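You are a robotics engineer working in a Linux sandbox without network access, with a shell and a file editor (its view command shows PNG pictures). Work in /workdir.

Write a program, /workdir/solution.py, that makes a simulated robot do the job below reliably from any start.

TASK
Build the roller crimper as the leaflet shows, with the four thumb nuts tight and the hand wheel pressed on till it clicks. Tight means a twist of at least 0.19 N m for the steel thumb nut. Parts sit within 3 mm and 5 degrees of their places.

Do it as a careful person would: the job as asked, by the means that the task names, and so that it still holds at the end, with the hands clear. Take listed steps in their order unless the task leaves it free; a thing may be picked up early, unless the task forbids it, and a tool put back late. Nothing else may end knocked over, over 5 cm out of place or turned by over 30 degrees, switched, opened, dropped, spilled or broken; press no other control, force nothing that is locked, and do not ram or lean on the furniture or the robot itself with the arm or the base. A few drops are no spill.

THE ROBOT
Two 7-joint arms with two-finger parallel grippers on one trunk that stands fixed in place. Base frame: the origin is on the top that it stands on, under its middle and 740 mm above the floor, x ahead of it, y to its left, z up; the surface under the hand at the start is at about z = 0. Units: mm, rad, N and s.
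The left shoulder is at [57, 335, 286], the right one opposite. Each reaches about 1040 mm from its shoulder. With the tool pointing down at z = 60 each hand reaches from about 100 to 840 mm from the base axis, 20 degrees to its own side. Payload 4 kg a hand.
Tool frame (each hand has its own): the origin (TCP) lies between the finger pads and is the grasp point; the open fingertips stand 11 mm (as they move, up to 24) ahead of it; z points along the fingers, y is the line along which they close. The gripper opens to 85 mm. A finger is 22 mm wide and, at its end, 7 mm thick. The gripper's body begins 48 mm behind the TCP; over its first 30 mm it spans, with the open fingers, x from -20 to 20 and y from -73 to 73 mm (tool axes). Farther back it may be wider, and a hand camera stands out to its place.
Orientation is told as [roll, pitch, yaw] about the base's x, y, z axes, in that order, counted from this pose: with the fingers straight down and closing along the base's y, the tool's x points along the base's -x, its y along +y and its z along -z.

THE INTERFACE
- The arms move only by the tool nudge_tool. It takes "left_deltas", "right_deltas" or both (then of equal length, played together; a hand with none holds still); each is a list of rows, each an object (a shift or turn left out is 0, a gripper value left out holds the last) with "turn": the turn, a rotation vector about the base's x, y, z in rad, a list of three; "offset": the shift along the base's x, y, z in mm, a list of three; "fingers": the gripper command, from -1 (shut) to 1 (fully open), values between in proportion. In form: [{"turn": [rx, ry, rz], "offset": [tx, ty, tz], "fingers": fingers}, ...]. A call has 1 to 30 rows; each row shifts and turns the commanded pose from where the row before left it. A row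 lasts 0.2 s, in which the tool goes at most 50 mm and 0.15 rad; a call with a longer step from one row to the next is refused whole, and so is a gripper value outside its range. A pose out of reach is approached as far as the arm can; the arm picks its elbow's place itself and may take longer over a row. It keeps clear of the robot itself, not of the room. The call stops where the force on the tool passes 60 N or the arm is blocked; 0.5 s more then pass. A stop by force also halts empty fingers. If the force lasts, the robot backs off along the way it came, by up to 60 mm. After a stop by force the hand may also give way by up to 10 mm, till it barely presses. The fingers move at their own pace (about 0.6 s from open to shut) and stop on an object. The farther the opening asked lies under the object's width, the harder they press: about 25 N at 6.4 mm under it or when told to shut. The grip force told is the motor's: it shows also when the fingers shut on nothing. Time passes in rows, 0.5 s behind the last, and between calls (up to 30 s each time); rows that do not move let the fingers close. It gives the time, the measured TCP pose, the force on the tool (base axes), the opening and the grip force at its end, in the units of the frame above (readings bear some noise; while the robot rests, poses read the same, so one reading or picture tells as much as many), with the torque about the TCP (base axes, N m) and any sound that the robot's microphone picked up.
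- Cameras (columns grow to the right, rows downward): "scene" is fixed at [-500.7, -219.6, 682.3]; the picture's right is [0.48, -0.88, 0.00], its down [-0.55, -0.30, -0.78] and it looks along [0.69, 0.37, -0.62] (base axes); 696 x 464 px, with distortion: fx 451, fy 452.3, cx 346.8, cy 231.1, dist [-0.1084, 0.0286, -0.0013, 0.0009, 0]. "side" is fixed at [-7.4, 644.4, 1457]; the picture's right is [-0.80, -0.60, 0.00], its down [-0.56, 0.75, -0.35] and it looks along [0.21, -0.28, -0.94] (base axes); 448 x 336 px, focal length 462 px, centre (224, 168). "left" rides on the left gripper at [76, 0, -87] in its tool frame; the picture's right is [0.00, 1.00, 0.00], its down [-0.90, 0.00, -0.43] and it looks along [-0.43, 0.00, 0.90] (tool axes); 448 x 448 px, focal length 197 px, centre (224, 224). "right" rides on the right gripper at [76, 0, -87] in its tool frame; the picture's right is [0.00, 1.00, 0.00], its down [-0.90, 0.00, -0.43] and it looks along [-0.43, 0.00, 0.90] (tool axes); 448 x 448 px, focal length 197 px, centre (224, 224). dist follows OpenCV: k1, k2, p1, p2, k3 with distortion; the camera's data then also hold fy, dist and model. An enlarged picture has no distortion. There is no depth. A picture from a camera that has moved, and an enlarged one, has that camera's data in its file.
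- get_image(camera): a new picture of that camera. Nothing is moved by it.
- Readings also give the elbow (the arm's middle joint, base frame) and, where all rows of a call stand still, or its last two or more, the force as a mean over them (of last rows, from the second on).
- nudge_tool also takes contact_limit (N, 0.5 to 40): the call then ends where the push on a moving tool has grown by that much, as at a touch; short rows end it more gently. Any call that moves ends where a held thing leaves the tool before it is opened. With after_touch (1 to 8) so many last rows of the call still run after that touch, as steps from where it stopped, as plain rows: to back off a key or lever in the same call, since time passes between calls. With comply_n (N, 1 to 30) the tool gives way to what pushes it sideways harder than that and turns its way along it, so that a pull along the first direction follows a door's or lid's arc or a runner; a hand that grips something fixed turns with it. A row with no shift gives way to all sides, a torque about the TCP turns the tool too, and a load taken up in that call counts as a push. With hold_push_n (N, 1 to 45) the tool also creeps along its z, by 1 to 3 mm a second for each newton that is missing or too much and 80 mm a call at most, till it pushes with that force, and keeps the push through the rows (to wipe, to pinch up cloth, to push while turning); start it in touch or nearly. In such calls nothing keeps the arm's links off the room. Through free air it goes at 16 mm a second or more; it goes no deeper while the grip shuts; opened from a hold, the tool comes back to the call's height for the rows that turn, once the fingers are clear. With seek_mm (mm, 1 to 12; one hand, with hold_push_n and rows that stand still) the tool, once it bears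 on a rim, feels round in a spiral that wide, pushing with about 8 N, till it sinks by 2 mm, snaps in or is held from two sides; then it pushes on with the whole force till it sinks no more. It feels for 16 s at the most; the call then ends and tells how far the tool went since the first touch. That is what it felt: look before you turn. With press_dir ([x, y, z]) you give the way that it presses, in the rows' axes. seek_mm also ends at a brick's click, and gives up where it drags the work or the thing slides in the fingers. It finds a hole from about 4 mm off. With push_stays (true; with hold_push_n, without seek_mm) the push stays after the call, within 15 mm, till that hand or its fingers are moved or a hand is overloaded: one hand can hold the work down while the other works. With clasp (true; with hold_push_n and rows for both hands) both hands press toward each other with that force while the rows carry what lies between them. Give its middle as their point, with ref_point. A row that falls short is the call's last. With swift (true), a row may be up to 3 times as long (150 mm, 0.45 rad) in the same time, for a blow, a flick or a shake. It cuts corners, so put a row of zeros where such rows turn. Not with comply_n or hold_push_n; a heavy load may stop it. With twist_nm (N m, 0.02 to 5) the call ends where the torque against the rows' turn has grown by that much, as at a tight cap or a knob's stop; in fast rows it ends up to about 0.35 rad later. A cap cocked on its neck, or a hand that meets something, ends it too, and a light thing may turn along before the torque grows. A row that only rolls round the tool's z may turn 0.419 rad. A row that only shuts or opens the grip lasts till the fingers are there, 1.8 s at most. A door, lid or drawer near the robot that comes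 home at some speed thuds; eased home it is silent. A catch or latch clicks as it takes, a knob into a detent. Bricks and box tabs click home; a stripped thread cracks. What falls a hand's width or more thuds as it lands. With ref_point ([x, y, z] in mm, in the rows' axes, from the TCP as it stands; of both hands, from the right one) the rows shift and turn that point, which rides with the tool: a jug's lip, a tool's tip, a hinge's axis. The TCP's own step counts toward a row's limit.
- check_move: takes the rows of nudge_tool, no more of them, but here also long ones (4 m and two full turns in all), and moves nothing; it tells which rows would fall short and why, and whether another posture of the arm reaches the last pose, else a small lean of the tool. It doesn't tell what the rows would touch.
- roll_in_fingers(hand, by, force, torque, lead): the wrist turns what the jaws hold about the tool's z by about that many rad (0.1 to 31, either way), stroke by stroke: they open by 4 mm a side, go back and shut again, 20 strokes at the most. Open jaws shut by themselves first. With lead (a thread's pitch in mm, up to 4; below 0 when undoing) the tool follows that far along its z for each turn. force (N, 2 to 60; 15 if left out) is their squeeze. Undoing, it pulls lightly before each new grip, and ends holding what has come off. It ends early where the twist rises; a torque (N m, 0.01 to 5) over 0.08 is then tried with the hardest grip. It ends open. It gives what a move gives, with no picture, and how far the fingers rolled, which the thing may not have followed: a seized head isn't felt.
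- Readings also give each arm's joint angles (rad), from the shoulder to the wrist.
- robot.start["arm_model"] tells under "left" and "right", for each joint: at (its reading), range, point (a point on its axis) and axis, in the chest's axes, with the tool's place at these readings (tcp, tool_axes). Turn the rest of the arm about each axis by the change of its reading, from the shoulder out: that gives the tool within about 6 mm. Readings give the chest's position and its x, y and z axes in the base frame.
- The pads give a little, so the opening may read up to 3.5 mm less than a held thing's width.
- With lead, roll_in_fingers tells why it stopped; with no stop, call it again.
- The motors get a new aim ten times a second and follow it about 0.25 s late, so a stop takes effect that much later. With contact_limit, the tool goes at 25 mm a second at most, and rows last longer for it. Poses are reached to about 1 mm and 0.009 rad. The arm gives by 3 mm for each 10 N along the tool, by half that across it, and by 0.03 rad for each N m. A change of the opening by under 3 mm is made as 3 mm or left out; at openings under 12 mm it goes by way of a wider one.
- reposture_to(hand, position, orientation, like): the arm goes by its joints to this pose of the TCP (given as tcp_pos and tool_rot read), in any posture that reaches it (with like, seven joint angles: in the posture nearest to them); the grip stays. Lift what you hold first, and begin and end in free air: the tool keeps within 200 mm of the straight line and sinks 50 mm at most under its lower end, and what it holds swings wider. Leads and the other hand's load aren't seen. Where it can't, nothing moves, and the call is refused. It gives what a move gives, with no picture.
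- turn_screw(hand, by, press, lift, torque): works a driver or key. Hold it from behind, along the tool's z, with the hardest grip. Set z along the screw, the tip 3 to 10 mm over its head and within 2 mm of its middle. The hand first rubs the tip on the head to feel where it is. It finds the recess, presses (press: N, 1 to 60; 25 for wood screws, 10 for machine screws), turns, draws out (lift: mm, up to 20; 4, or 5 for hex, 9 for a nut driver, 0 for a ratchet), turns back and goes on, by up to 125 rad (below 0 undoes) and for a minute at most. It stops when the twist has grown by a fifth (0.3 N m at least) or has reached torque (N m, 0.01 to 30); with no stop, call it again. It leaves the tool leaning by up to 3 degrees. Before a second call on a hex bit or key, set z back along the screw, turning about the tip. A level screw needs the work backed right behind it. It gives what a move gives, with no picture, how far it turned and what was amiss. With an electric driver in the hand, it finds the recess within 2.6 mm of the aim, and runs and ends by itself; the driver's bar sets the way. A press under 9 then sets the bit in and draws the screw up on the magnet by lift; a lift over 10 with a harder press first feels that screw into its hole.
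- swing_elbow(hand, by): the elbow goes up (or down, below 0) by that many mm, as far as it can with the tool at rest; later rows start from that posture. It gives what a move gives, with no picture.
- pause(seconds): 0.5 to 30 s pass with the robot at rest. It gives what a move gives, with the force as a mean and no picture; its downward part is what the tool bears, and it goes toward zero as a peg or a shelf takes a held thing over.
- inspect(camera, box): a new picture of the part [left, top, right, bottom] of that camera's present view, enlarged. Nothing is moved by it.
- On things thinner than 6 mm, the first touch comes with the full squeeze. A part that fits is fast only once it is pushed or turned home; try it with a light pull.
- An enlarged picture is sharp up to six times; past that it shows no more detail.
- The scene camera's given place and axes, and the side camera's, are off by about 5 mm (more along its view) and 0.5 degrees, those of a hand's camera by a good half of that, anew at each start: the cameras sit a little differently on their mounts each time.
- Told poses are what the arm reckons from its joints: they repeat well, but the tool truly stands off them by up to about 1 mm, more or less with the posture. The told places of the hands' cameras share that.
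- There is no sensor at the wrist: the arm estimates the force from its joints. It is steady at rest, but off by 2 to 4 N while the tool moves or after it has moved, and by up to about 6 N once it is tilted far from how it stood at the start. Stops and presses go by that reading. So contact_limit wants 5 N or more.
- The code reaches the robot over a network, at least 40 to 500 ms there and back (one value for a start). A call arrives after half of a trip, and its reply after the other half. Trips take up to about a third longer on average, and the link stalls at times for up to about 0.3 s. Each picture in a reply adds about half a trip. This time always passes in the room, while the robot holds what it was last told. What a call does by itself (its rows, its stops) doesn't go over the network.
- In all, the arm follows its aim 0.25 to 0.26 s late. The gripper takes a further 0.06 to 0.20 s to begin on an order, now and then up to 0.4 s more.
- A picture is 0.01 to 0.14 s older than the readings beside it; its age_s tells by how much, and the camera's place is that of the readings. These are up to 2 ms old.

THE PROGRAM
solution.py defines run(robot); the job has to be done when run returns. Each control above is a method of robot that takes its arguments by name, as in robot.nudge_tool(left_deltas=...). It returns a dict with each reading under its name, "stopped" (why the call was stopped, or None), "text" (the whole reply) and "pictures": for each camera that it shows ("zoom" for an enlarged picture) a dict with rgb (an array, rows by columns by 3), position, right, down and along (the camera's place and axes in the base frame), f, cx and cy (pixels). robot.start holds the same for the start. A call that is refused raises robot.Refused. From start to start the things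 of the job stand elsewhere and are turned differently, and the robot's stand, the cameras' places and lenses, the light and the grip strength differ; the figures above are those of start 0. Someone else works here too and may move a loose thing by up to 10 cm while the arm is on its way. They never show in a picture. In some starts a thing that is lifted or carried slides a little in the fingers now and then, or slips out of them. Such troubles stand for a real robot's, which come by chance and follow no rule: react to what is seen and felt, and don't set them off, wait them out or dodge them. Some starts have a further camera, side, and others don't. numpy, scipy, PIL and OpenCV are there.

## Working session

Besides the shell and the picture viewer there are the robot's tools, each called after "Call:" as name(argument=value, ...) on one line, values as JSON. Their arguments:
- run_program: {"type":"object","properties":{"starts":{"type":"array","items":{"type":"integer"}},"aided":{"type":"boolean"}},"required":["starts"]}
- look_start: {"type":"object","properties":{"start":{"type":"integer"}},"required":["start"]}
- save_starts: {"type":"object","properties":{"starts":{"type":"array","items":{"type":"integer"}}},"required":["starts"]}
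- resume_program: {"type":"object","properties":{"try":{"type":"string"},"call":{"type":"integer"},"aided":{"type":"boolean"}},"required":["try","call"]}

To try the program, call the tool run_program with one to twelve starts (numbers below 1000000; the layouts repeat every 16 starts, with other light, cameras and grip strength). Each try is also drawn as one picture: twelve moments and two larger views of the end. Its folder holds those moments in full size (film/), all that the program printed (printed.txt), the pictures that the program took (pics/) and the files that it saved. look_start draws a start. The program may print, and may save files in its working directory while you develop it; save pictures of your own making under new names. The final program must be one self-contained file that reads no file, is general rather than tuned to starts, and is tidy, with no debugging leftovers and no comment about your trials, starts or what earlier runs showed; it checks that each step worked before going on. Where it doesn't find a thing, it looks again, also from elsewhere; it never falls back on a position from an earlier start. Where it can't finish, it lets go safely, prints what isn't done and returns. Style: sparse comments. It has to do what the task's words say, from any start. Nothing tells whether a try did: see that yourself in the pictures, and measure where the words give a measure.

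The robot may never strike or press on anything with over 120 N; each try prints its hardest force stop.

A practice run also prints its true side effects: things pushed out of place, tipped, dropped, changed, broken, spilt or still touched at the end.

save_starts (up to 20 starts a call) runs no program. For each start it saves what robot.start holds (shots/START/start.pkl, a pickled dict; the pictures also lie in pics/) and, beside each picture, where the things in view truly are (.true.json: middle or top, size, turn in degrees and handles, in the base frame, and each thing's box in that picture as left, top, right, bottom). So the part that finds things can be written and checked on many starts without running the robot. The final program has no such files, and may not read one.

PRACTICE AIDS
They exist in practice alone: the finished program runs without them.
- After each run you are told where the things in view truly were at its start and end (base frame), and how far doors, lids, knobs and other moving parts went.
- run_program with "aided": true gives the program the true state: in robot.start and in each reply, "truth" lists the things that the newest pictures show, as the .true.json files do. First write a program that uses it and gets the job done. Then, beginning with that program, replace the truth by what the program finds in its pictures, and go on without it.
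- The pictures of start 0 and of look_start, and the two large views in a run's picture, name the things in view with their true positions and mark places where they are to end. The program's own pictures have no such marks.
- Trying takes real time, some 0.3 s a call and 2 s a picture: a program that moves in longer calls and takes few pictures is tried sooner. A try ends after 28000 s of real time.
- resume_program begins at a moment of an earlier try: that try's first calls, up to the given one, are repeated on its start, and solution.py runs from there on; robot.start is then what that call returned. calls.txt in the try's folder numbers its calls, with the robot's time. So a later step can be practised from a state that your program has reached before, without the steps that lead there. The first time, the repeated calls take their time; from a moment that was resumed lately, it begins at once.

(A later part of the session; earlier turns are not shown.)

```bash
cd /workdir && cat src/65_survey.py
```

```text
# ---------------------------------------------------------------- keeping track of the parts

SURE = .6


def strain(side, T):
    """How awkward a tool pose is for the arm; infinite out of reach."""
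    q = joints(side, T)
    if not in_reach(q) or q[5] < .2:
        return np.inf
    return .2 * abs(q[6]) + 2 * max(abs(q[6]) - 1.5, 0) + 3 * max(q[3] - 2.25, .7 - q[3], 0) + max(abs(q[4]) - 1, 0)


class Survey(Bench):
    """Knows where the loose parts lie, and finds those that have gone astray."""

    @cached_property
    def cells(self):
        (x0, y0), (x1, y1) = self.edges
        cells = carry(self.plate, grid(np.arange(x0, x1, 25), np.arange(y0, y1, 25), [PLATE_TOP + 5]))
        return cells[self.on_table(cells)]

    def on_table(self, points, beside=()):
        local = carry(inv(self.plate), points)
        low, high = self.edges
        inside = ((local[:, :2] > low + 20) & (local[:, :2] < high - 30)).all(1)
        inside[inside] = distance([*self.fixtures, *beside], points[inside] * [1, 1, 0]) > 3
        return inside

    def vacant(self, kind):
        return [seat for seat in SEATS[kind] if not any(
            part.kind is kind and gap(part.pose, self.plate @ seat)[0] < 5 for part in self.fitted)]

    def note(self, view):
        """Adds what the view shows to the list of loose parts; what is seen from afar counts only as a hint."""
        found = [Part(kind, T, score * np.interp(norm(T[:3, 3] - view.eye), (450, 800), (1, SURE)))
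                 for kind in SEATS
                 for score, T in sightings(view, kind, lambda points: self.on_table(points, moved(self.plate, [SLAB])))]
        kept = []
        for part in sorted(self.loose + found, key=lambda part: -part.score):
            apart = [gap(part.pose, other.pose)[0] for other in kept if other.kind is part.kind]
            if len(apart) < part.kind.count and not any(map(part.overlaps, kept)) and \
                    (part.score > SURE or min(apart, default=99) > 45):
                kept.append(part)
        self.loose = kept

    def around(self, point, radius):
        return np.exp(-(norm((self.cells - point)[:, :2], axis=1) / radius) ** 2)

    def tour(self, interest, count=16):
        """Views of the table's cells, those of most interest first."""
        scenery, lookouts = self.scenery(), []
        for arm, azimuth, radius, roll in itertools.product(self.arms, np.arange(-2.8, 2.9, .4), (260, 400, 540),
                                                            (-1.2, 0, 1.2)):
            T = perch(arm.side, azimuth, radius, 230, roll)
            if self.room(arm, [T], 85, scenery) > 30:
                local = carry(inv(T @ LENS), self.cells)
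                seen = (np.abs(local[:, :2]).max(1) < 1.02 * local[:, 2]) & (local[:, 2] < 450)
                blind = self.fixtures + self.built()[len(PEGS):] + moved(T, fingers(85))
                seen[seen] = ~hidden(blind, (T @ LENS)[:3, 3], self.cells[seen], 12)
                lookouts.append((arm, T, seen))
        while count and lookouts:
            gains = [interest @ seen / (1500 + gap(T, arm.pose)[0]) for arm, T, seen in lookouts]
            arm, T, seen = lookouts.pop(int(np.argmax(gains)))
            if self.way(arm, T, alone=True):
                self.travel(arm, T, 85)
                yield self.look(arm)
                interest, count = np.where(seen, .15 * interest, interest), count - 1

    def take_stock(self):
        """Looks round until every part has been seen well."""
        hints = sum(4 * self.around(part.pose[:3, 3], 60) for part in self.loose if part.score <= SURE)
        tour = self.tour(self.around(self.plate[:3, 3], 600) + hints)
        while sum(part.score > SURE for part in self.loose) < sum(kind.count for kind in SEATS):
            view = next(tour, None)
            if view is None:
                break
            self.note(view)
            trace(self, 'stock', view, None, None, [p.kind.name[:5] for p in self.loose if p.score <= SURE], len(self.loose))  #dbg

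    def evidence(self, view, kind):
        """One for pixels that have this kind's colour and no known look-alike, minus one for the bare ground."""
        if kind.colour in ('steel', 'white', 'black'):
            alike, known = (PLAIN, DRIVE, NUT, DOUBLE, LOWER, WHEEL), moved(self.plate, PEGS)
        elif kind.colour in ('yellow', 'gold', 'wood'):
            alike = (DRIVE, TABLE, BUSH)
            known = moved(self.plate, MARKS) + [s for s in self.stands()[1:] if s is not self.cradles.get(kind)]
        else:
            alike, known = (kind, WHEEL), []
        parts = [part for part in self.fitted + self.loose if part.score > SURE]
        known += [solid for part in parts if part.kind in alike for solid in part.solids()]
        paint = view.colours['steel' if kind is DOUBLE else kind.colour] * view.free_of(known)
        bare = np.maximum(view.colours['table'], view.colours['green'])
        bare *= view.free_of([solid for part in parts for solid in part.solids()])
        low, high = self.edges
        beyond = view.free_of(moved(self.plate, [box((*(low + high) / 2, 10), (*(high - low) / 2 - 15, 10))]))
        return (paint - bare * (1 - paint)) * view.clear * (1 - beyond)

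    def patches(self, view, kind):
        """Lines of sight to the patches of colour that could be a stray part of this kind."""
        scale = view.scale(view.on_level(view.size[None] / 2, 0)[0])
        small, wide = (np.ones((int(mm * scale) + 2 | 1,) * 2, np.uint8) for mm in (1.5, .1 * kind.size[0]))
        mask = (self.evidence(view, kind) > .5).astype(np.uint8)
        mask = cv2.morphologyEx(cv2.morphologyEx(mask, cv2.MORPH_OPEN, small), cv2.MORPH_CLOSE, wide)
        stats, middles = (a[1:] for a in cv2.connectedComponentsWithStats(mask)[2:])
        points, rays = view.on_level(middles, kind.rest), []
        for (_, _, w, h, area), point, ray, on in zip(stats, points, view.rays(middles), self.on_table(points)):
            scale = view.scale(point)
            if on and area > max(.15 * kind.size[0] * min(kind.size) * scale ** 2, 10) and \
                    max(w, h) / scale < 2 * norm(kind.size) + 60:
                rays.append((view.eye, ray))
        return rays

    def vantages(self, kind, point):
        """An arm and up to three poses from which its camera sees what lies round a point from different sides."""
        scenery, choices = self.scenery(), []
        blind = [solid for solid in scenery if distance([solid], point[None])[0] > 3]
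        core = point + grid((-8, 8), (-8, 8), [8])
        rim = hull_points(rod(point, point + EZ, 20 + .6 * kind.size[0]))[::2]
        sights = unit(np.array([(0, -.35, 1), (0, -.8, 1), (.5, -.2, 1), (-.5, -.2, 1), (0, 0, 1)]))
        for arm in self.arms:
            options, chosen, total = [], [], 0
            for azimuth, tilt, sight, more in itertools.product(np.arange(12) * np.pi / 6, (0, .35, -.35), sights, (0, 80)):
                back = carry(LENS, (225 + .4 * kind.size[0] + more) * sight)
                T = shift(*point) @ turn(azimuth * EZ) @ DOWN @ turn(tilt * EY) @ shift(*-back)
                cost, eye = strain(arm.side, T) + 3 * abs(tilt) + more / 80, (T @ LENS)[:3, 3]
                if cost < np.inf and T[2, 3] > 100 and self.room(arm, [T], 85, scenery) > 28:
                    local = carry(inv(T @ LENS), rim)
                    lost = hidden(moved(T, fingers(85)), eye, rim) | (np.abs(local[:, :2]).max(1) > 1.1 * local[:, 2])
                    options.append((cost + 10 * hidden(blind, eye, core).mean() + 10 * lost.mean(), T, unit(eye - point)))
            for _ in range(12):
                if options and len(chosen) < 3:
                    costs = [cost + sum(.4 * gap(T, S)[1] + 14 * max(.75 - norm(way - other), 0) for S, other in chosen)
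                             for cost, T, way in options]
                    _, T, way = options.pop(int(np.argmin(costs)))
                    if self.way(arm, T, alone=True):
                        chosen, total = chosen + [(T, way)], total + min(costs) - 30
            choices.append((total + norm(arm.pose[:3, 3] - point) / 300, arm, [T for T, _ in chosen]))
        _, arm, poses = min(choices, key=lambda choice: choice[0])
        return arm, sorted(poses, key=lambda T: abs(joints(arm.side, T)[6] - arm.q[6]))

    def examine(self, kind, ray, height, source):
        """Looks from several sides at what lies on a line of sight; gives the part that fits it best, or None."""
        points, views = at_height(ray, np.arange(3., 140, 2)), []
        belief = -.004 * np.abs(points[:, 2] - height)
        arm, poses = self.vantages(kind, at_height(ray, height))
        for T in poses:
            self.travel(arm, T, 85)
            view = self.look(arm)
            belief += view.sample(cv2.GaussianBlur(self.evidence(view, kind), (0, 0), 3), view.project(points))
            point = points[belief.argmax()]
            trace(self, 'wide', view, None, None, point, belief.max())  #dbg
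            if views and belief.max() < -.3:
                return None
            if kind.size[0] < 100:
                view = self.look(arm, [rod(point - 15 * EZ, point + 15 * EZ, 22 + .8 * kind.size[0])])
            views.append(view)
        if len(views) < 2:
            return None
        snapshot(self, kind, views, point, source)  #dbg
        return self.identify(kind, views, point, source)

    def identify(self, kind, views, point, source):
        evidence = [self.evidence(view, kind) for view in views]
        for view in views:
            view.hide(self.built())
        ground = [TABLETOP, *moved(self.plate, [SLAB])] + [solid for part in self.fitted for solid in part.solids()]
        part = locate(views, evidence, kind, point, ground, source)
        if kind in (WHEEL, DRIVE) and sum(pointing(view, kind, part.pose) for view in views) < 0:
            part.pose = part.pose @ turn(np.pi * EZ)
        for view in views:  #dbg
            trace(self, 'examine', view, kind, part.pose, part.score, part.info, part.pose[:3, 3], part.pose[2, :3], 'askew' * part.askew)  #dbg
        return part

    def suspects(self, kind, place):
        """Lines of sight along which a stray part may lie, each with its likely height."""
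        def overviews():
            yield self.look(min(self.arms, key=lambda arm: norm(arm.pose[:3, 3] - place)))
            yield from itertools.islice(tour, 3)
            yield self.view('scene', self.robot.get_image(camera='scene')['pictures']['scene'])
            yield from tour

        def remoteness(ray):
            return norm((at_height(ray, kind.rest) - place)[:2])

        for seat in self.vacant(kind):
            point = carry(self.plate, seat[:3, 3])
            if norm((point - place)[:2]) < 20 and place[2] > point[2] - 5:
                yield (point, EZ), point[2]
        tour, far = self.tour(.02 + self.around(place, 150)), []
        for i, view in enumerate(overviews()):
            far += self.patches(view, kind)
            trace(self, 'overview', view, None, None, [at_height(ray, kind.rest)[:2].round().tolist() for ray in far])  #dbg
            near = sorted((ray for ray in far if remoteness(ray) < 150 * (i + 1)), key=remoteness)
            far = [ray for ray in far if remoteness(ray) >= 150 * (i + 1)]
            yield from ((ray, kind.rest) for ray in near)

    def hunt(self, kind, place):
        """Finds a stray part however it lies, looking first round the place where it was last."""
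        found, tried = [], []
        for ray, height in self.suspects(kind, place):
            point = at_height(ray, height)
            if sum(norm(point - other) < 20 + .2 * kind.size[0] for other in tried) < 2:
                tried.append(point)
                part = self.examine(kind, ray, height, place)
                if part and part.score > .4 and (part.score < SURE or norm((part.pose[:3, 3] - point)[:2]) > 70):
                    part = self.examine(kind, (part.pose[:3, 3], EZ), part.pose[2, 3], place) or part
                found += filter(None, [part])
                if len(tried) > 11 or any(part.score > SURE for part in found):
                    break
        best = max(found, key=lambda part: part.score, default=None)
        if not best or best.score < .35:
            raise Lost(f'the {kind.name} is not found')
        best.score = 1. if best.score > SURE else .5
        self.loose = [part for part in self.loose
                      if not (part.overlaps(best) and (part.kind is kind or part.score < SURE))] + [best]
```

```bash
cd /workdir && cat src/70_handle.py
```

```text
# ---------------------------------------------------------------- taking and setting down

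def lean(T):
    return np.arccos(np.clip(abs(T[2, 2]), 0, 1))


def over(T):
    return shift(z=20) @ T @ shift(z=-100)


def squared(grasp, ideal):
    """A part's pose in the tool's frame after the closing fingers have centred it and squared it to them."""
    return pose(grasp[:3, 3] * [1, 0, 1], (turn(rotvec(grasp @ inv(ideal)) * EY) @ ideal)[:3, :3])


@dataclass
class Plan:
    """A way to pick a part up; a useful one brings it to a seat or turns it toward upright."""
    cost: float
    arm: Arm
    part: Part
    grasp: np.ndarray
    span: float
    use: str
    useful: bool = False
    back: np.ndarray = None
    opening: float = 85

    @property
    def tool(self):
        return self.part.pose @ self.grasp

    @property
    def hover(self):
        return shift(*self.back) @ self.tool


class Handling(Survey):
    """Picks parts up and knows how they lie in the hand."""

    def __init__(self, robot):
        super().__init__(robot)
        self.tried = []

    def afloat(self, T, widths):
        """Whether the hand at this pose is clear of the table, the plate and the cradles."""
        ground = [TABLETOP, *self.stands()]
        return min(spacing(ground, hand(round(width), corners=True), T) for width in widths) > .8

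    def delivery(self, arm, kind, grasp, width, seats, least=.3):
        """The easiest way to bring a part, held so, to one of the seats: (cost, seat, spin) or None."""
        options, least, scenery = [], least + 4.5 * (kind is WHEEL), self.scenery()
        for seat, spin in itertools.product(seats, kind.symmetries()):
            T = self.plate @ seat @ spin @ grasp
            cost = strain(arm.side, T) + 3 * lean(T) if lean(T) < .65 and width < 60 else np.inf
            if cost < np.inf:
                options.append((cost + (strain(arm.side, facing(arm.side, T[:3, 3])) if kind is NUT else 0), seat, spin, T))
        for cost, seat, spin, T in sorted(options, key=lambda option: option[0])[:12]:
            poses = [shift(z=rise) @ T for rise in (0, 20, 45, STUD_TOP + 45 - seat[2, 3])]
            if cost < np.inf and self.room(arm, poses, width + 6, scenery) > least:
                return cost, seat, spin
        return None

    def approach(self, plan, others):
        """Settles how far back the hand starts and how wide it opens; gives what that adds to the cost."""
        arm, body, rigid = plan.arm, beads(plan.part.solids()), self.fixtures + self.built()
        if self.room(arm, [plan.tool], plan.span + 4, others) < 1 or not self.afloat(plan.tool, [plan.span]):
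            return np.inf
        for _ in range(4):
            if self.room(arm, [plan.hover], plan.span + 14, rigid) > 14 and spacing(rigid, body, shift(*plan.back)) > 12:
                break
            plan.back = 1.25 * plan.back
        steps = np.linspace(0, 1, int(norm(plan.back) / 25) + 2) ** 1.5
        poses = [shift(*k * plan.back) @ plan.tool for k in steps]
        if min(spacing(rigid, body, shift(*k * plan.back)) for k in steps) < min(spacing(rigid, body), 0) - 1.5:
            return np.inf
        for spare in (22, 14, 8, 4):
            plan.opening = min(plan.span + spare, 85)
            room = self.room(arm, poses, plan.opening, others) if self.afloat(plan.tool, [plan.opening]) else 0
            if room > spare / 2:
                break
        if room < 1 or strain(arm.side, plan.hover) == np.inf:
            return np.inf
        shoulder = SHOULDERS[self.other(arm).side]
        return .3 * max(16 - room - spare / 2, 0) + .5 * max(14 - self.room(arm, poses, plan.span, self.fixtures), 0) + \
            .12 * max(70 - self.room(arm, [plan.tool, plan.hover], 40, [rod(shoulder, shoulder + 400 * EZ, 55)]), 0)

    def plan(self, part):
        """The best way to pick a part up, or None."""
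        kind, options, best = part.kind, [], None
        threaded = spacing(self.built(), beads(part.solids())) < -1.5
        for (grasp, width, cost, use), arm in itertools.product(grasps(part), self.arms):
            plan = Plan(cost + 6 * (not part.upright and use != 'turn'), arm, part, grasp, width, use, use == 'turn')
            T = plan.tool
            plan.back = (EZ if threaded else -T[:3, 2]) * (125 if kind.size[0] > 100 else 82) / max(-T[2, 2], .7)
            plan.cost += strain(arm.side, T)
            if plan.cost < np.inf:
                apart = [gap(other, T) for side, other in self.tried if side == arm.side]
                plan.cost += 4 * sum(mm < 10 and angle < .3 for mm, angle in apart)
                options.append(plan)
        others, seats = self.scenery(but=part), self.vacant(kind)
        for plan in sorted(options, key=lambda plan: plan.cost):
            if best and plan.cost > best.cost - .3:
                break
            plan.cost += self.approach(plan, others)
            if plan.cost < (best.cost if best else np.inf) and part.upright and plan.use == 'lift':
                way = self.delivery(plan.arm, kind, plan.grasp, plan.span, seats)
                plan.cost, plan.useful = plan.cost + (way[0] if way else 6), bool(way)
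            if plan.cost < (best.cost if best else np.inf):
                best = plan
        return best

    def measure(self, arm, part):
        """A close look at a loose part; False if it is not where it was."""
        kind, margin = part.kind, 14 + .1 * part.kind.size[0]
        view = self.look(arm, part.solids(), margin)
        found = matches(view, kind, part.pose[:3, 3], margin, .2)[:1] if part.upright else []
        view.hide(self.built())
        yaws = np.arange(-4, 5) * 2 / kind.size[0]
        if part.upright:
            yaws = {WHEEL: np.arange(0, 2 * np.pi, .07), DRIVE: np.r_[yaws, yaws + np.pi], NUT: [0], BUSH: [0]}.get(kind, yaws)
        poses = [about(T[:3, 3], turn(yaw * EZ)) @ T for T in [part.pose] + [T for _, T in found] for yaw in yaws]
        T = sweep([view], kind, poses, grid(np.arange(-7, 8), np.arange(-7, 8), [0]), 1)[0]
        spread = [3, 3, .5, .02, .02, .05] if part.askew else [5, 5, .01, 1e-4, 1e-4, .08 if len(yaws) > 1 else 1e-4]
        swept, kept = (fit([view], kind.outline, start, spread, 1.5) for start in (T, part.pose))
        T, share, _ = kept if part.score == 1 and not part.upright and kept.share > swept.share - .15 else swept
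        if part.upright and (pointing(view, kind, T) if kind in (DRIVE, WHEEL) else T[:3, 0] @ part.pose[:3, 0]) < 0:
            T = T @ turn(np.pi * EZ)
        trace(self, 'fitted', view, kind, T, share, found and found[0][0], T[:3, 3] - part.pose[:3, 3])  #dbg
        if share < (.42 if part.score == 1 or (found and found[0][0] > .5) else .6):
            return False
        part.pose, part.score = T, 1.
        return True

    def take(self, plan):
        """Picks a part up from just above it; False if that did not work."""
        arm, part = plan.arm, plan.part
        arm.line(blend(plan.tool, plan.hover, .55), width=plan.opening)
        arm.aim = arm.pose
        for limit in (7, 10):
            if gap(arm.pose, plan.tool)[0] > 3:
                arm.line(plan.tool, 4, contact_limit=limit)
        if gap(arm.pose, plan.tool)[0] > 3:
            return False
        arm.grip(0)
        tell(arm, 'shut')  #dbg
        if not -4 < arm.width - plan.span < (5 if part.askew else 2.5):
            arm.grip(plan.opening)
            return False
        if plan.use == 'drag':
            self.drag(plan)
            return False
        if part.kind.cradled:
            self.cradles.setdefault(part.kind, part.cradle())
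        self.loose.remove(part)
        arm.part, arm.span = part, plan.span
        arm.grasp = squared(inv(arm.pose) @ part.pose, inv(plan.grasp))
        if part.kind is WHEEL and gap(part.pose, self.plate @ SEATS[WHEEL][0])[0] < 14:
            arm.line(shift(*25 * self.plate[:3, 0]) @ arm.aim, 4)
        arm.line(shift(z=12 if part.kind.cradled else 4) @ arm.aim, 6)
        return True

    def drag(self, plan):
        """Pulls a hemmed-in part, gripped by its end, toward the open."""
        def gain(way):
            room = self.room(arm, [shift(*k * way) @ arm.aim for k in (.5, 1)], plan.opening, others)
            return spacing(others + self.stands()[1:], body, shift(*way)) - 100 * (room < 0) - .1 * abs(way @ axis)

        arm, others, axis = plan.arm, self.scenery(but=plan.part), plan.part.pose[:3, 0]
        body = beads(plan.part.solids())
        way = max((carry(turn(a * EZ), (40, 0, 4)) for a in np.arange(16) * np.pi / 8), key=gain)
        arm.line(shift(*way) @ arm.aim, 4, contact_limit=20)
        tell(arm, f'dragged {way}')  #dbg
        arm.grip(plan.opening)
        plan.part.pose = shift(*way) @ plan.part.pose

    def in_hand(self, arm):
        """Measures how the part lies in the fingers, where it may have slid."""
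        kind, T, axes = arm.part.kind, arm.held, arm.pose[:3, :3].T
        view = self.look(arm, moved(T, kind.solids()), 12, of_load=True)
        spin = 1e-4 if kind.form == 'ring' else .015
        near = sweep([view], kind, [T], grid(np.arange(-4, 4.1, .5), (-.7, 0, .7), [0]) @ axes, .7)[0]
        near = fit([view], kind.outline, near, [2, 2, .6, .005, .01, spin], 1.5, T)
        tilted = [arm.pose @ turn(a * min(2 / kind.size[0], .05) * EY) @ arm.grasp for a in range(-8, 9)]
        slid = sweep([view], kind, tilted, grid(np.arange(-10, 11), [0], np.arange(-6, 11)) @ axes, 1)[0]
        slid = fit([view], kind.outline, slid, [2, 2, 2, .01, .03, spin], 1.5, T)
        for tag, f in (('in hand', near), ('slid', slid)):  #dbg
            trace(self, tag, view, kind, f.pose, f.share, (inv(T) @ f.pose)[:3, 3], 1000 * rotvec(inv(T) @ f.pose))  #dbg
        # One view tells little of how far off a small part is.
        aside = norm(np.cross((slid.pose - near.pose)[:3, 3], unit(T[:3, 3] - view.eye)))
        best = slid if slid.share > near.share + .1 and (kind.form != 'ring' or aside > 1 or near.share < .4) else near
        if best.share > .4:
            arm.grasp = inv(arm.pose) @ best.pose

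    def fetch(self, kind):
        """Returns an arm that holds a part of this kind; one that has fallen or lies on the plate goes first."""
        def urgency(part):
            return 20 * (not part.upright or part.pose[2, 3] > kind.rest + 4) + 5 * min(part.score, .8)

        for _ in range(4):
            plans = list(filter(None, (self.plan(part) for part in self.loose if part.kind is kind)))
            if not plans:
                self.loose = [part for part in self.loose if part.kind is not kind]
                raise Lost(f'the {kind.name} is out of reach')
            plan = min(plans, key=lambda plan: plan.cost - urgency(plan.part))
            arm, part, hover = plan.arm, plan.part, plan.hover
            print('plan', kind.name, arm.side, part.pose[:3, 3].round(), round(plan.cost, 2), round(lean(plan.tool), 2), plan.opening, plan.use, plan.useful, plan.grasp[:3, 3].round())  #dbg
            self.tried.append((arm.side, plan.tool))
            with self.visit(arm, hover, plan.tool, plan.opening):
                if not self.measure(arm, part):
                    break
                apart, angle = gap(plan.hover, hover)
                if apart < 8 and angle < .15:
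                    if self.take(plan):
                        return arm
                    break
            self.tried.pop()
        self.loose.remove(part)
        raise Astray(f'the {kind.name} could not be picked up where it lay', part.pose[:3, 3])

    def free_places(self, arm):
        """Poses on the open table in which this arm can set its part down, the most helpful first."""
        def awkward(cell):
            reach = max(abs(norm((cell - shoulder)[:2]) - 430) for shoulder in SHOULDERS.values())
            return reach + .6 * norm(cell - self.plate[:3, 3])

        kind, scenery, body = arm.part.kind, self.scenery(), beads(arm.part.kind.solids())
        room = distance(scenery + self.stands(), self.cells)
        cells = [(awkward(cell) - min(gap, 110), cell) for cell, gap in zip(self.cells, room)
                 if gap > 40 + kind.half[0] / 2 and distance(self.fixtures, cell[None] + 90 * EZ)[0] > 80]
        cells = [cell for _, cell in sorted(cells, key=lambda item: item[0])[:80:2]]
        ups = [kind.face(-(turn(tilt * EY) @ arm.grasp)[2, :3]) for tilt in (0, .6, -.6)]
        for up in sorted({tuple(up.round(3)): up for up in reversed(ups)}.values(),
                         key=lambda up: kind.turns(up) + (arm.grasp[2, :3] @ up) / 2):
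            rest = kind.laid(np.eye(4), 0, up)
            for i, cell in enumerate(cells):
                places = [shift(*cell[:2]) @ turn(yaw * EZ) @ rest for yaw in np.arange(12) * np.pi / 6]
                places = [T for T in places if spacing(scenery + self.stands(), body, T) > 25]
                for place in sorted(places, key=lambda T: strain(arm.side, T @ inv(arm.grasp)))[i % 3:][:1]:
                    T = place @ inv(arm.grasp)
                    if strain(arm.side, T) < np.inf and self.afloat(shift(z=1.5) @ T, [arm.span]) and \
                            self.room(arm, [T, over(T)], arm.span + 10, scenery) > 12:
                        yield place

    def set_down(self, arm, place):
        goal = place @ inv(arm.grasp)
        with self.visit(arm, over(goal), goal):
            arm.line(shift(z=20) @ goal)
            for limit in (6, 9, 12):
                if arm.pose[2, 3] > goal[2, 3] + 2.5:
                    arm.line(shift(z=-12) @ goal, 3, contact_limit=limit)
            tell(arm, f'set down {arm.pose[2, 3] - goal[2, 3]:.1f}')  #dbg
            sure = not arm.part.askew and abs(arm.pose[2, 3] - goal[2, 3]) < 4
            part = arm.let_go(12)
        if not sure:
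            raise Astray(f'the {part.kind.name} needs a new look', place[:3, 3])
        self.loose.append(Part(part.kind, part.kind.tidy(place)))

    def pass_on(self, arm):
        """Sets the part down where a new grip helps it on, or else wherever there is room."""
        kind, places = arm.part.kind, []
        for place in itertools.islice(self.free_places(arm), 30):
            if self.way(arm, over(place @ inv(arm.grasp)), alone=True):
                places.append(place)
                plan = self.plan(Part(kind, kind.tidy(place)))
                if plan and plan.useful:
                    print('pass on', place[:3, 3], place[2, :3])  #dbg
                    return self.set_down(arm, place)
        if not places:
            raise Trouble(f'there is no place to put the {kind.name} down')
        self.set_down(arm, places[0])
```

```bash
cd /workdir && cat src/80_job.py; cat tmp/dbg.py tmp/x5.py tmp/quick.py tmp/drop.py
```

```text
# ---------------------------------------------------------------- the job

def entry(kind, seat):
    """How far above its seat a part is when it meets the studs, pins or grooves."""
    if kind.form == 'roller':
        return kind.half[1]
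    return (PIN_TOP if kind in (TABLE, STOP) else STUD_TOP) - seat[2, 3] + kind.half[2]


class Job(Handling):

    def __init__(self, robot):
        super().__init__(robot)
        self.lead = None

    def sight_plate(self, arm):
        """The plate's pose as this hand's camera sees it from where it is."""
        view = self.look(arm, moved(self.plate, [SLAB]), 5)
        view.hide([solid for part in self.fitted + self.loose for solid in part.solids()])
        T, share, _ = fit([view], plate_outline, self.plate, [2, 2, .01, 1e-5, 1e-5, .01], 2.5)
        d = inv(self.plate) @ T  #dbg
        trace(self, 'plate', view, None, T, share, d[:2, 3], 1000 * rotvec(d)[2:])  #dbg
        return T if share > .5 else self.plate

    def insert(self, arm, target, height):
        """Lowers the held part onto its target; height is where it must find its way in."""
        def left():
            return (inv(target) @ arm.held)[2, 3]

        def lower(limit):
            arm.line(shift(z=depth - 3 - left()) @ arm.aim, 3, contact_limit=limit)
            tell(arm, f'  on {(inv(target) @ arm.held)[:3, 3]}')  #dbg

        def caught():
            off = (arm.held - target)[:3, 3] * [1, 1, 0]
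            if kind.form == 'roller' or norm(off) < 2.5:
                return True
            play = arm.nudge(7 * unit(off))
            tell(arm, f'  wiggle {off} {play}')  #dbg
            arm.nudge(-7 * unit(off))
            return play < 3

        kind = arm.part.kind
        depth = height - 3.5 if kind is NUT else 2
        around = [(2 * np.cos(a), 2 * np.sin(a)) for a in np.arange(4) * np.pi / 2]
        for x, y in [(0, 0), *([(x, 0) for x in (2, -2, 4, -4)] if kind.form == 'roller' else around)]:
            goal = target @ shift(x, y) @ inv(arm.held) @ arm.aim
            arm.line(shift(z=height + 4) @ goal, 10)
            arm.line(shift(z=height - 8 if kind is NUT else -1.5) @ goal, 2 if kind is NUT else 4, contact_limit=8)
            tell(arm, f'insert {x:.1f} {y:.1f} left {(inv(target) @ arm.held)[:3, 3]}')  #dbg
            for _ in range(3):
                if left() > depth:
                    lower(12)
                before = left()
                if depth < before < height + 3:
                    arm.push(8, -EZ, seek_mm=2)
                    tell(arm, f'  seek {(inv(target) @ arm.held)[:3, 3]}')  #dbg
                if left() < depth + .5 and caught():
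                    return
                if not depth + .5 < left() < before - 1.5:
                    break
            arm.line(shift(z=height + 4 - left()) @ arm.aim, 10)
        raise Trouble(f'the {kind.name} does not go on')

    def tighten(self, arm, target, rise):
        """Runs down a nut that sits so far above its target, turns it as hard as the fingers can and tests it."""
        def roll(by, torque):
            nonlocal rolled
            grip = target @ shift(z=max(rise - rolled / (2 * np.pi), 0) + NUT.half[2] - NUT.bite + fingertip(NUT.size[0]))
            arm.line(facing(arm.side, grip[:3, 3], -1.3))
            arm.use('roll_in_fingers', by=by, force=20, torque=torque, lead=1)
            rolled += arm.reply['fingers rolled']
            if arm.reply['stopped'] or by < 7: print(f'   rolled {rolled:.1f} of {rise:.1f} q {arm.q}', torque, arm.reply['stopped'])  #dbg
            return 'torque' in (arm.reply['stopped'] or '')

        rolled = 0
        for _ in range(4):
            for _ in range(6 if rolled < 30 else 2):
                if roll(7.5, .3):
                    break
            roll(1.5, .45)
            if roll(1, .25) and rolled > 2 * np.pi * (rise - 3):
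                return
        raise Astray('a thumb nut does not come tight', target[:3, 3])

    def press_on(self, arm, target):
        """Slides the wheel over the drive roller's stub and presses until it clicks."""
        def left():
            return (inv(target) @ arm.held)[0, 3]

        out = target[:3, 0]
        goal = target @ inv(arm.held) @ arm.aim
        arm.line(shift(*17 * out) @ goal, 10)
        arm.line(shift(*-3 * out) @ goal, 2, contact_limit=7)
        tell(arm, f'wheel {(inv(target) @ arm.held)[:3, 3]}')  #dbg
        if left() > 6:
            arm.push(10, -out, seek_mm=5)
            tell(arm, f'seek {(inv(target) @ arm.held)[:3, 3]}')  #dbg
        for force in (15, 22, 30, 38):
            if 'heard' in arm.reply['text'] or left() > 8:
                break
            arm.push(force, -out, 8)
            tell(arm, f'press {force} {(inv(target) @ arm.held)[:3, 3]}')  #dbg
        if 'heard' not in arm.reply['text'] or left() > 8:
            arm.line(shift(*(20 - left()) * out) @ arm.aim, 4)
            raise Trouble('the hand wheel does not click on')
        # The press has bent the arm and taken up the roller's end play; both are undone.
        back = arm.nudge(max(arm.force @ out / 2.5, 1.5) * out)
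        for _ in range(12):
            if back < 1.8:
                back += arm.nudge(1.5 * out)
        tell(arm, f'settled {(inv(target) @ arm.held)[:3, 3]}')  #dbg

    def seen_seated(self, arm, part):
        kind = part.kind
        view = self.look(arm, part.solids(), 12)
        view.hide(self.built())
        T = sweep([view], kind, [part.pose], grid(*[np.arange(-4, 5)] * 2, [0]), 1)[0]
        T, share, _ = fit([view], kind.outline, T, [2, 2, 1, .01, .01, 1e-4 if kind.form == 'ring' else .02], 1.5)
        d = inv(part.pose) @ T  #dbg
        trace(self, 'confirm', view, kind, T, share, d[:3, 3], 1000 * rotvec(d))  #dbg
        return share > .45 and gap(T, part.pose)[0] < 6

    def claim(self, kind):
        """Takes care of a part that is found lying in a vacant seat; False if there is none."""
        for part, seat in itertools.product(self.loose, self.vacant(kind)):
            target = self.plate @ seat
            off = inv(target) @ part.pose
            rise = np.clip(off[2, 3], 0, entry(kind, seat)) if kind is NUT else 0
            if part.kind is kind and kind is not WHEEL and norm(off[:3, 3] - rise * EZ) < 3.5 and off[2, 2] > .98 and \
                    (kind.form == 'ring' or abs(off[0, 0]) > .99):
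                print('claim', off[:3, 3])  #dbg
                self.loose.remove(part)
                if kind is NUT:
                    top = target[:3, 3] + 70 * EZ
                    arm = min(self.arms, key=lambda arm: strain(arm.side, facing(arm.side, top)))
                    with self.visit(arm, facing(arm.side, top, -1.3), facing(arm.side, target[:3, 3]), 35):
                        self.tighten(arm, self.sight_plate(arm) @ seat, rise)
                self.fitted.append(Part(kind, target))
                return True
        return False

    def deliver(self, arm, seat, spin):
        """Brings the held part to a seat and fits it there."""
        kind = arm.part.kind
        goal = self.plate @ seat @ spin @ inv(arm.grasp)
        height, top = entry(kind, seat), STUD_TOP + 28 - seat[2, 3] + kind.half[2]
        if kind is WHEEL:
            height, goal = -4, shift(*24 * self.plate[:3, 0]) @ goal
        with self.visit(arm, shift(z=top) @ goal, goal):
            arm.line(shift(z=height + 12) @ goal, 20, rest=1)
            self.in_hand(arm)
            if not self.delivery(arm, kind, inv(arm.grasp), arm.span, [seat], -2):
                return
            target = self.sight_plate(arm) @ seat @ spin
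            if kind is WHEEL:
                self.press_on(arm, target)
            else:
                self.insert(arm, target, height)
            arm.let_go(10 if kind is NUT else 8)
            if kind is NUT:
                self.tighten(arm, target, (inv(target) @ arm.held)[2, 3])
        part = Part(kind, self.plate @ seat)
        if kind not in (NUT, WHEEL) and not self.seen_seated(arm, part):
            raise Astray(f'the {kind.name} is not seen in its seat', part.pose[:3, 3])
        self.fitted.append(part)

    def advance(self, kind):
        """Fits one part, or at least brings it a step nearer to that."""
        arm = next((arm for arm in self.arms if arm.part), None)
        if not arm:
            if self.lead is not None or not any(part.kind is kind for part in self.loose):
                self.hunt(kind, self.plate[:3, 3] if self.lead is None else self.lead)
                self.lead = None
            if self.claim(kind):
                return
            arm = self.fetch(kind)
        way = arm.part.upright and self.delivery(arm, kind, inv(arm.grasp), arm.span, self.vacant(kind))
        if way:
            self.deliver(arm, *way[1:])
        else:
            self.pass_on(arm)

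    def step(self, kind):
        """Fills the seats of one kind of part."""
        losses = 0
        for _ in range(14 + 3 * kind.count):
            if not self.vacant(kind):
                return
            try:
                mark(self, kind.name)  #dbg
                self.advance(kind)
            except (Trouble, self.robot.Refused) as trouble:
                print(f'Trying again: {trouble}.')
                self.lead = None if isinstance(trouble, Lost) else getattr(trouble, 'place', self.lead)
                losses += isinstance(trouble, Lost)
                if losses > 3:
                    break
        if self.vacant(kind):
            raise Trouble(f'the {kind.name} could not be fitted')

    def prepare(self):
        for view in self.get_bearings():
            self.note(view)
        for arm in self.arms:
            self.calibrate(arm)
        self.take_stock()

    def finish(self):
        """Sets down what is still held, and takes the hands well away from the work."""
        for arm in self.arms:
            try:
                if arm.part:
                    self.pass_on(arm)
                self.park(arm, self.built())
            except (Trouble, self.robot.Refused) as trouble:
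                print(f'While finishing: {trouble}.')


def run(robot):
    job = Job(robot)
    try:
        job.prepare()
        for kind in SEATS:
            job.step(kind)
        print('The roller crimper is built.')
    except (Trouble, robot.Refused) as trouble:
        undone = [kind.name for kind in SEATS if job.plate is None or job.vacant(kind)]
        print(f'Stopped: {trouble}. Not fitted: {", ".join(undone)}.')
    job.finish()


import pickle, time
np.set_printoptions(suppress=True, precision=2, linewidth=170)
LOG = []
def tell(arm, tag):
    r = arm.reply
    print('  ', tag, r['time_s'], 'err', (arm.pose[:3,3]-arm.aim[:3,3]).round(1), (1000*rotvec(arm.pose@inv(arm.aim))).round(), 'z', arm.pose[2,3], 'F', arm.force, 'w', arm.width, (r['stopped'] or '')[:110], [l for l in r['text'].split('\n') if not l.startswith(('left', 'right', 'chest', 'time', 'stopped'))] or '')
def trace(b, tag, v, kind, T, *info):
    print('  ', tag, len(LOG), *[np.round(i, 2) if not isinstance(i, (str, list)) else i for i in info])
    png = None if LOG and getattr(v, 'logged', None) is not None else cv2.imencode('.png', v.rgb.astype(np.uint8))[1].tobytes()
    if png: v.logged = len(LOG)
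    LOG.append(dict(tag=tag, kind=kind and kind.name, T=T, info=info, png=png, src=v.logged, view=dict(told=v.told, pose=v.pose, f=v.f, centre=v.centre, bulge=v.bulge, size=v.size, table=v.table, blind=list(v.blind))))
def dump(b):
    pickle.dump(LOG, open('log.pkl', 'wb'))
def state(b):
    return dict(plate=b.plate, edges=b.edges, fixtures=list(b.fixtures), walls=b.walls, perches=b.perches, cradles={k.name: s for k, s in b.cradles.items()}, tints=b.tints,
        arms=[(a.mount, a.part and pk(a.part), a.grasp, a.span, a.aim) for a in b.arms], lead=b.lead, mishaps=list(b.tried),
        loose=[pk(p) for p in b.loose], fitted=[pk(p) for p in b.fitted])
def pk(p): return p.kind.name, p.pose, p.score, p.askew
def unpk(t): return Part({k.name: k for k in SEATS}[t[0]], *t[1:])
def restore(b, s):
    K = {k.name: k for k in SEATS}
    b.plate, b.edges, b.fixtures, b.walls, b.tints = s['plate'], s['edges'], s['fixtures'], s['walls'], s['tints']
    b.loose, b.fitted = ([unpk(t) for t in s[key]] for key in ('loose', 'fitted'))
    for a, (m, n, g, w, aim) in zip(b.arms, s['arms']):
        a.mount, a.part, a.grasp, a.span, a.aim = m, n and (Part(K[n], np.eye(4)) if isinstance(n, str) else unpk(n)), g, w, aim
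    b.cradles = {K[n]: c for n, c in s.get('cradles', {}).items()}; b.perches = s['perches']; b.lead = s.get('lead'); b.tried = s.get('mishaps', [])
class Counted:
    def __init__(self, robot, n=0): self.robot, self.n, self.start, self.Refused = robot, n, robot.start, robot.Refused
    def __getattr__(self, name):
        def call(**k):
            self.n += 1
            return getattr(self.robot, name)(**k)
        return call
STATES = {}
def mark(b, tag):
    STATES[b.robot.n] = state(b); pickle.dump(STATES, open('states.pkl', 'wb')); print('##', tag, 'call', b.robot.n, 't', max(a.reply['time_s'] for a in b.arms))
CASES = []
def snapshot(b, kind, views, point, source):
    CASES.append(dict(kind=kind.name, state=state(b), point=point, source=source, truth=None, at=len(LOG),
        views=[dict(png=cv2.imencode('.png', v.rgb.astype(np.uint8))[1].tobytes(), told=v.told, pose=v.pose, f=v.f, centre=v.centre, bulge=v.bulge, size=v.size, table=v.table, blind=list(v.blind)) for v in views]))
    pickle.dump(CASES, open('cases.pkl', 'wb'))


def logged(b, work):
    import contextlib, traceback
    with open('log.txt', 'w', buffering=1) as f, contextlib.redirect_stdout(f):
        try: work(); print('DONE')
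        except Exception as e: traceback.print_exc(file=f); print('FAILED', repr(e))
    dump(b)
    L = open('log.txt').read().split('\n')
    print('\n'.join([l[:90] for l in L if l.startswith('Trying')][:4] + L[-2:-1]))
def run(robot):
    b = Job(Counted(robot))
    logged(b, lambda: (b.prepare(), [b.step(k) for k in SEATS], b.finish()))


Job.tighten = lambda self, arm, target, rise: None


_deliver = Job.deliver
def _dropping(self, arm, seat, spin):
    kind = arm.part.kind
    done = self.__dict__.setdefault('done', set(DONE))
    rng = np.random.default_rng(int(abs(self.robot.start['left_tcp_pos'][0] * 10)) + list(SEATS).index(kind) + SEED)
    if kind.name in done or rng.random() > CHANCE:
        return _deliver(self, arm, seat, spin)
    done.add(kind.name)
    mode = rng.choice(MODES)
    T = arm.aim
    if mode == 'plate':
        p = carry(self.plate, (rng.uniform(-130, 130), rng.uniform(-70, 70), 200 + kind.half[2]))
        self.travel(arm, facing(arm.side, p, rng.uniform(-1, 1)))
    elif mode == 'seat':
        goal = self.plate @ seat @ spin @ inv(arm.grasp)
        self.travel(arm, shift(z=STUD_TOP + 28 - seat[2, 3] + kind.half[2]) @ goal)
        if kind is not WHEEL:
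            self.in_hand(arm)
            goal = self.sight_plate(arm) @ seat @ spin @ inv(arm.grasp)
            arm.line(shift(*rng.normal(0, .7, 2), entry(kind, seat) + rng.uniform(3, 20)) @ goal)
    else:
        arm.line(shift(z=25) @ arm.aim)
    if mode != 'seat':
        T = arm.aim @ turn(np.r_[rng.uniform(-.6, .6), rng.uniform(-.7, .7) if kind.size[0] < 100 else rng.uniform(-.25, .25), 0])
        if self.room(arm, [T], 60, self.scenery()) > 10: arm.line(T)
    print('HARNESS lets go', kind.name, mode, arm.held[:3, 3])
    arm.let_go(14)
    raise Astray('let go ' + kind.name + ' ' + mode, arm.held[:3, 3])
Job.deliver = _dropping
DONE, SEED, CHANCE, MODES = (), 0, .5, ['lift', 'lift', 'plate', 'seat']
```

```bash
cd /workdir && ls runs | tail -30; cat tmp/t11.py; cat tmp/lib.py; cat tmp/v5.py; cat tmp/sl.py; cat resume.sh; cat tmp/x6.py
```

```text
025_start7
025_start9
026_start1
026_start2
026_start4
026_start5
026_start7
026_start9
027_start2
028_start0
028_start15
028_start3
028_start6
028_start7
028_start8
029_start0
029_start15
029_start3
029_start7
029_start8
030_start8
031_start7
032_start7
033_start8
034_start1
034_start10
034_start11
034_start2
034_start4
034_start5
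import os
# usage: t11.py run[:i,j,..] ...   re-runs identify on saved cases; pictures in tmp/a.png
exec(open('/workdir/tmp/lib.py').read()); exec(open('/workdir/tmp/dbg.py').read())
def trace(*a): pass
def load(c):
    r=R(); r.start=start(2); b=Job(r); restore(b,c['state'])
    vs=[mkview(dict(v,blind=list(v['blind']),rgb=cv2.imdecode(np.frombuffer(v['png'],np.uint8),1))) for v in c['views']]
    return b,vs
if __name__=='__main__':
  ims=[]; W=int(os.environ.get('W',220))
  for a in sys.argv[1:]:
    r,_,sel=a.partition(':'); C=pickle.load(open(f'/workdir/runs/{r}/cases.pkl','rb'))
    for i in (map(int,sel.split(',')) if sel else range(len(C))):
        c=C[i]; b,vs=load(c); k=KN[c['kind']]; t=time.time(); ev=[b.evidence(v,k) for v in vs]
        p=b.identify(k,vs,c['point'],c['source'])
        tr=[np.array(x['centre'],float) for x in (c['truth'] or []) if k.name in x['name']]
        err=min((p.pose[:3,3]-x for x in tr),key=norm).round(1) if tr else ''
        print(r,i,k.name[:8],'%.2f'%p.score,np.round(p.info,2),p.pose[:3,3].round(1),p.pose[2,:3].round(2),'askew'*p.askew,err,('old %.2f'%c['old'][0],c['old'][1][:3,3].round()) if 'old' in c else '','%.0fs'%(time.time()-t),flush=True)
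        for v,e in zip(vs,ev):
            im=overlay(v,[(k.outline,p.pose,(0,255,0))],W/v.size[0],.85); e=cv2.resize(e,im.shape[1::-1])
            cv2.drawContours(im,cv2.findContours((e>.5).astype(np.uint8),cv2.RETR_LIST,cv2.CHAIN_APPROX_NONE)[0],-1,(255,0,255),1)
            ims.append(label(im,f'{r[-2:]}:{i} {p.score:.2f}'))
  show(ims[:60],1340//W)
import sys,time,glob; sys.path.insert(0,'/workdir/tmp')
from dev import *
exec(''.join(open(f).read() for f in sorted(glob.glob('/workdir/src/*.py'))))
np.set_printoptions(suppress=True,precision=2,linewidth=170)
def start(i): return pickle.load(open(f'/workdir/shots/{i}/start.pkl','rb'))
def truth(i):
    d={}
    for f in glob.glob(f'/workdir/shots/{i}/pics/*.true.json'):
        for t in json.load(open(f))['things']: d[(t['name'],tuple(t['centre']))]=t
    return list(d.values())
KINDS=list(SEATS); KN={k.name:k for k in KINDS}
def logview(e,mount=None):
    return View(e,e['tint'],e['mount'] if mount is None else mount,moved(e['tcp'],fingers(e['width'])))
def overlay(v,items,k=2,gamma=.7):
    im=cv2.resize((255*(np.clip(v.rgb,0,255)/255)**gamma).astype(np.uint8),None,fx=k,fy=k,interpolation=cv2.INTER_CUBIC)
    for outline,T,col in items:
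        p=outline(carry(inv(T),v.eye)).placed(T,v)[0]
        for u in v.project(carry(T,p)): cv2.circle(im,tuple(np.round(((u+.5)*k-.5)*8).astype(int)),8,col,-1,cv2.LINE_AA,3)
    return im
def ol(kind): return lambda eye: part_outline(kind,eye)
class R: pass
def mkview(e):
    v=View.__new__(View); v.__dict__.update(e); v.rgb=v.rgb.astype(np.float32); v.maps={}; return v
def true_parts(i):
    r=R(); r.start={'truth':truth(i)}; g=dict(globals()); exec(open('/workdir/tmp/x0.py').read(),g); return g['truth_parts'](r)
def survey(path):
    i=int(path.split('start')[1]); r=R(); r.start=start(i); b=Survey(r)
    b.plate,b.edges,b.fixtures,log=pickle.load(open(path+'/views.pkl','rb'))
    return i,b,[mkview(e) for e in log]
def boxes(im,v,parts,k=1,col=(255,0,255)):
    for p in parts:
        if v.sees(p.pose[None,:3,3])[0]:
            u=(v.project(hull_points(p.solids()[0]))*k).astype(np.int32); cv2.polylines(im,[cv2.convexHull(u)],True,col,1)
            cv2.putText(im,p.kind.name.split()[0][:3]+'%.2f'%p.score,tuple(map(int,u.max(0))),0,.35,(0,0,255))
    return im
def getlog(path):
    L=pickle.load(open(path+'/log.pkl','rb'))
    for e in L:
        e['v']=mkview(dict(e['view'],rgb=cv2.imdecode(np.frombuffer(L[e['src']]['png'],np.uint8),1)))
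    return L
def label(im,t): cv2.putText(im,t,(4,14),0,.45,(255,0,255),1); return im
def cmap(v,c): return np.repeat((255*v.colours[c]*(.5+.5*v.clear))[...,None],3,2).astype(np.uint8)
# usage: v5.py size run idx...  (examine entries: picture with outline + paint)
exec(open('/workdir/tmp/lib.py').read())
n=int(sys.argv[1]); ims=[]; C={}
for a in sys.argv[3:]:
    r,i=a.split(':'); L=C.setdefault(r,None) or getlog(f'/workdir/runs/{r}'); C[r]=L; e=L[int(i)]
    im=overlay(e['v'],[(KN[e['kind']].outline,e['T'],(0,255,0))] if e['kind'] else [],n/e['v'].size[0],.85)
    if 'paint' in e:
        p=cv2.resize(cv2.imdecode(np.frombuffer(e['paint'],np.uint8),0),im.shape[1::-1])
        cv2.drawContours(im,cv2.findContours((p>127).astype(np.uint8),cv2.RETR_LIST,cv2.CHAIN_APPROX_NONE)[0],-1,(255,0,255),1)
    ims.append(label(im,f"{a} {e['tag']}"))
show(ims,int(sys.argv[2]))
# usage: sl.py RUN [from-pattern] [to-pattern] [maxlines]
import sys,re
L=open(f'/workdir/runs/{sys.argv[1]}/log.txt').read().split('\n'); on=len(sys.argv)<3; out=[]; last=''
for l in L:
    if not on and sys.argv[2] in l: on=True
    elif on and len(sys.argv)>3 and sys.argv[3] and sys.argv[3] in l: break
    if not on: continue
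    t=l.split(); k=t[0] if t else ''
    l=re.sub(r' +',' ',l)
    if k in('wide','STOP','slid','plate','stock') or (k=='examine' and last=='examine'): last=k; continue
    if k in('shut','insert','on','seek','set','dragged','wiggle'): l=re.sub(r'err \[.*?\] \[.*?\] ','',l).split('stopped')[0]
    if k=='overview': l=l[:100]
    last=k; out.append(l[:150])
print('\n'.join(out[:int(sys.argv[4]) if len(sys.argv)>4 else 999]))
#!/bin/bash
# usage: resume.sh run call devfile   -> embeds saved state
cd /workdir; python3 - "$1" "$2" > tmp/_state.py <<'EOP'
import pickle,sys
print("\nCALL = %s\nSTATE = pickle.loads(bytes.fromhex('%s'))"%(sys.argv[2],pickle.dumps(pickle.load(open(f'runs/{sys.argv[1]}/states.pkl','rb'))[int(sys.argv[2])]).hex()))
EOP
./build.sh tmp/dbg.py tmp/_state.py tmp/x5.py "${@:3}"


def run(robot):
    b = Job(Counted(robot, CALL)); restore(b, STATE)
    logged(b, lambda: ([b.step(k) for k in SEATS], b.finish()))
```

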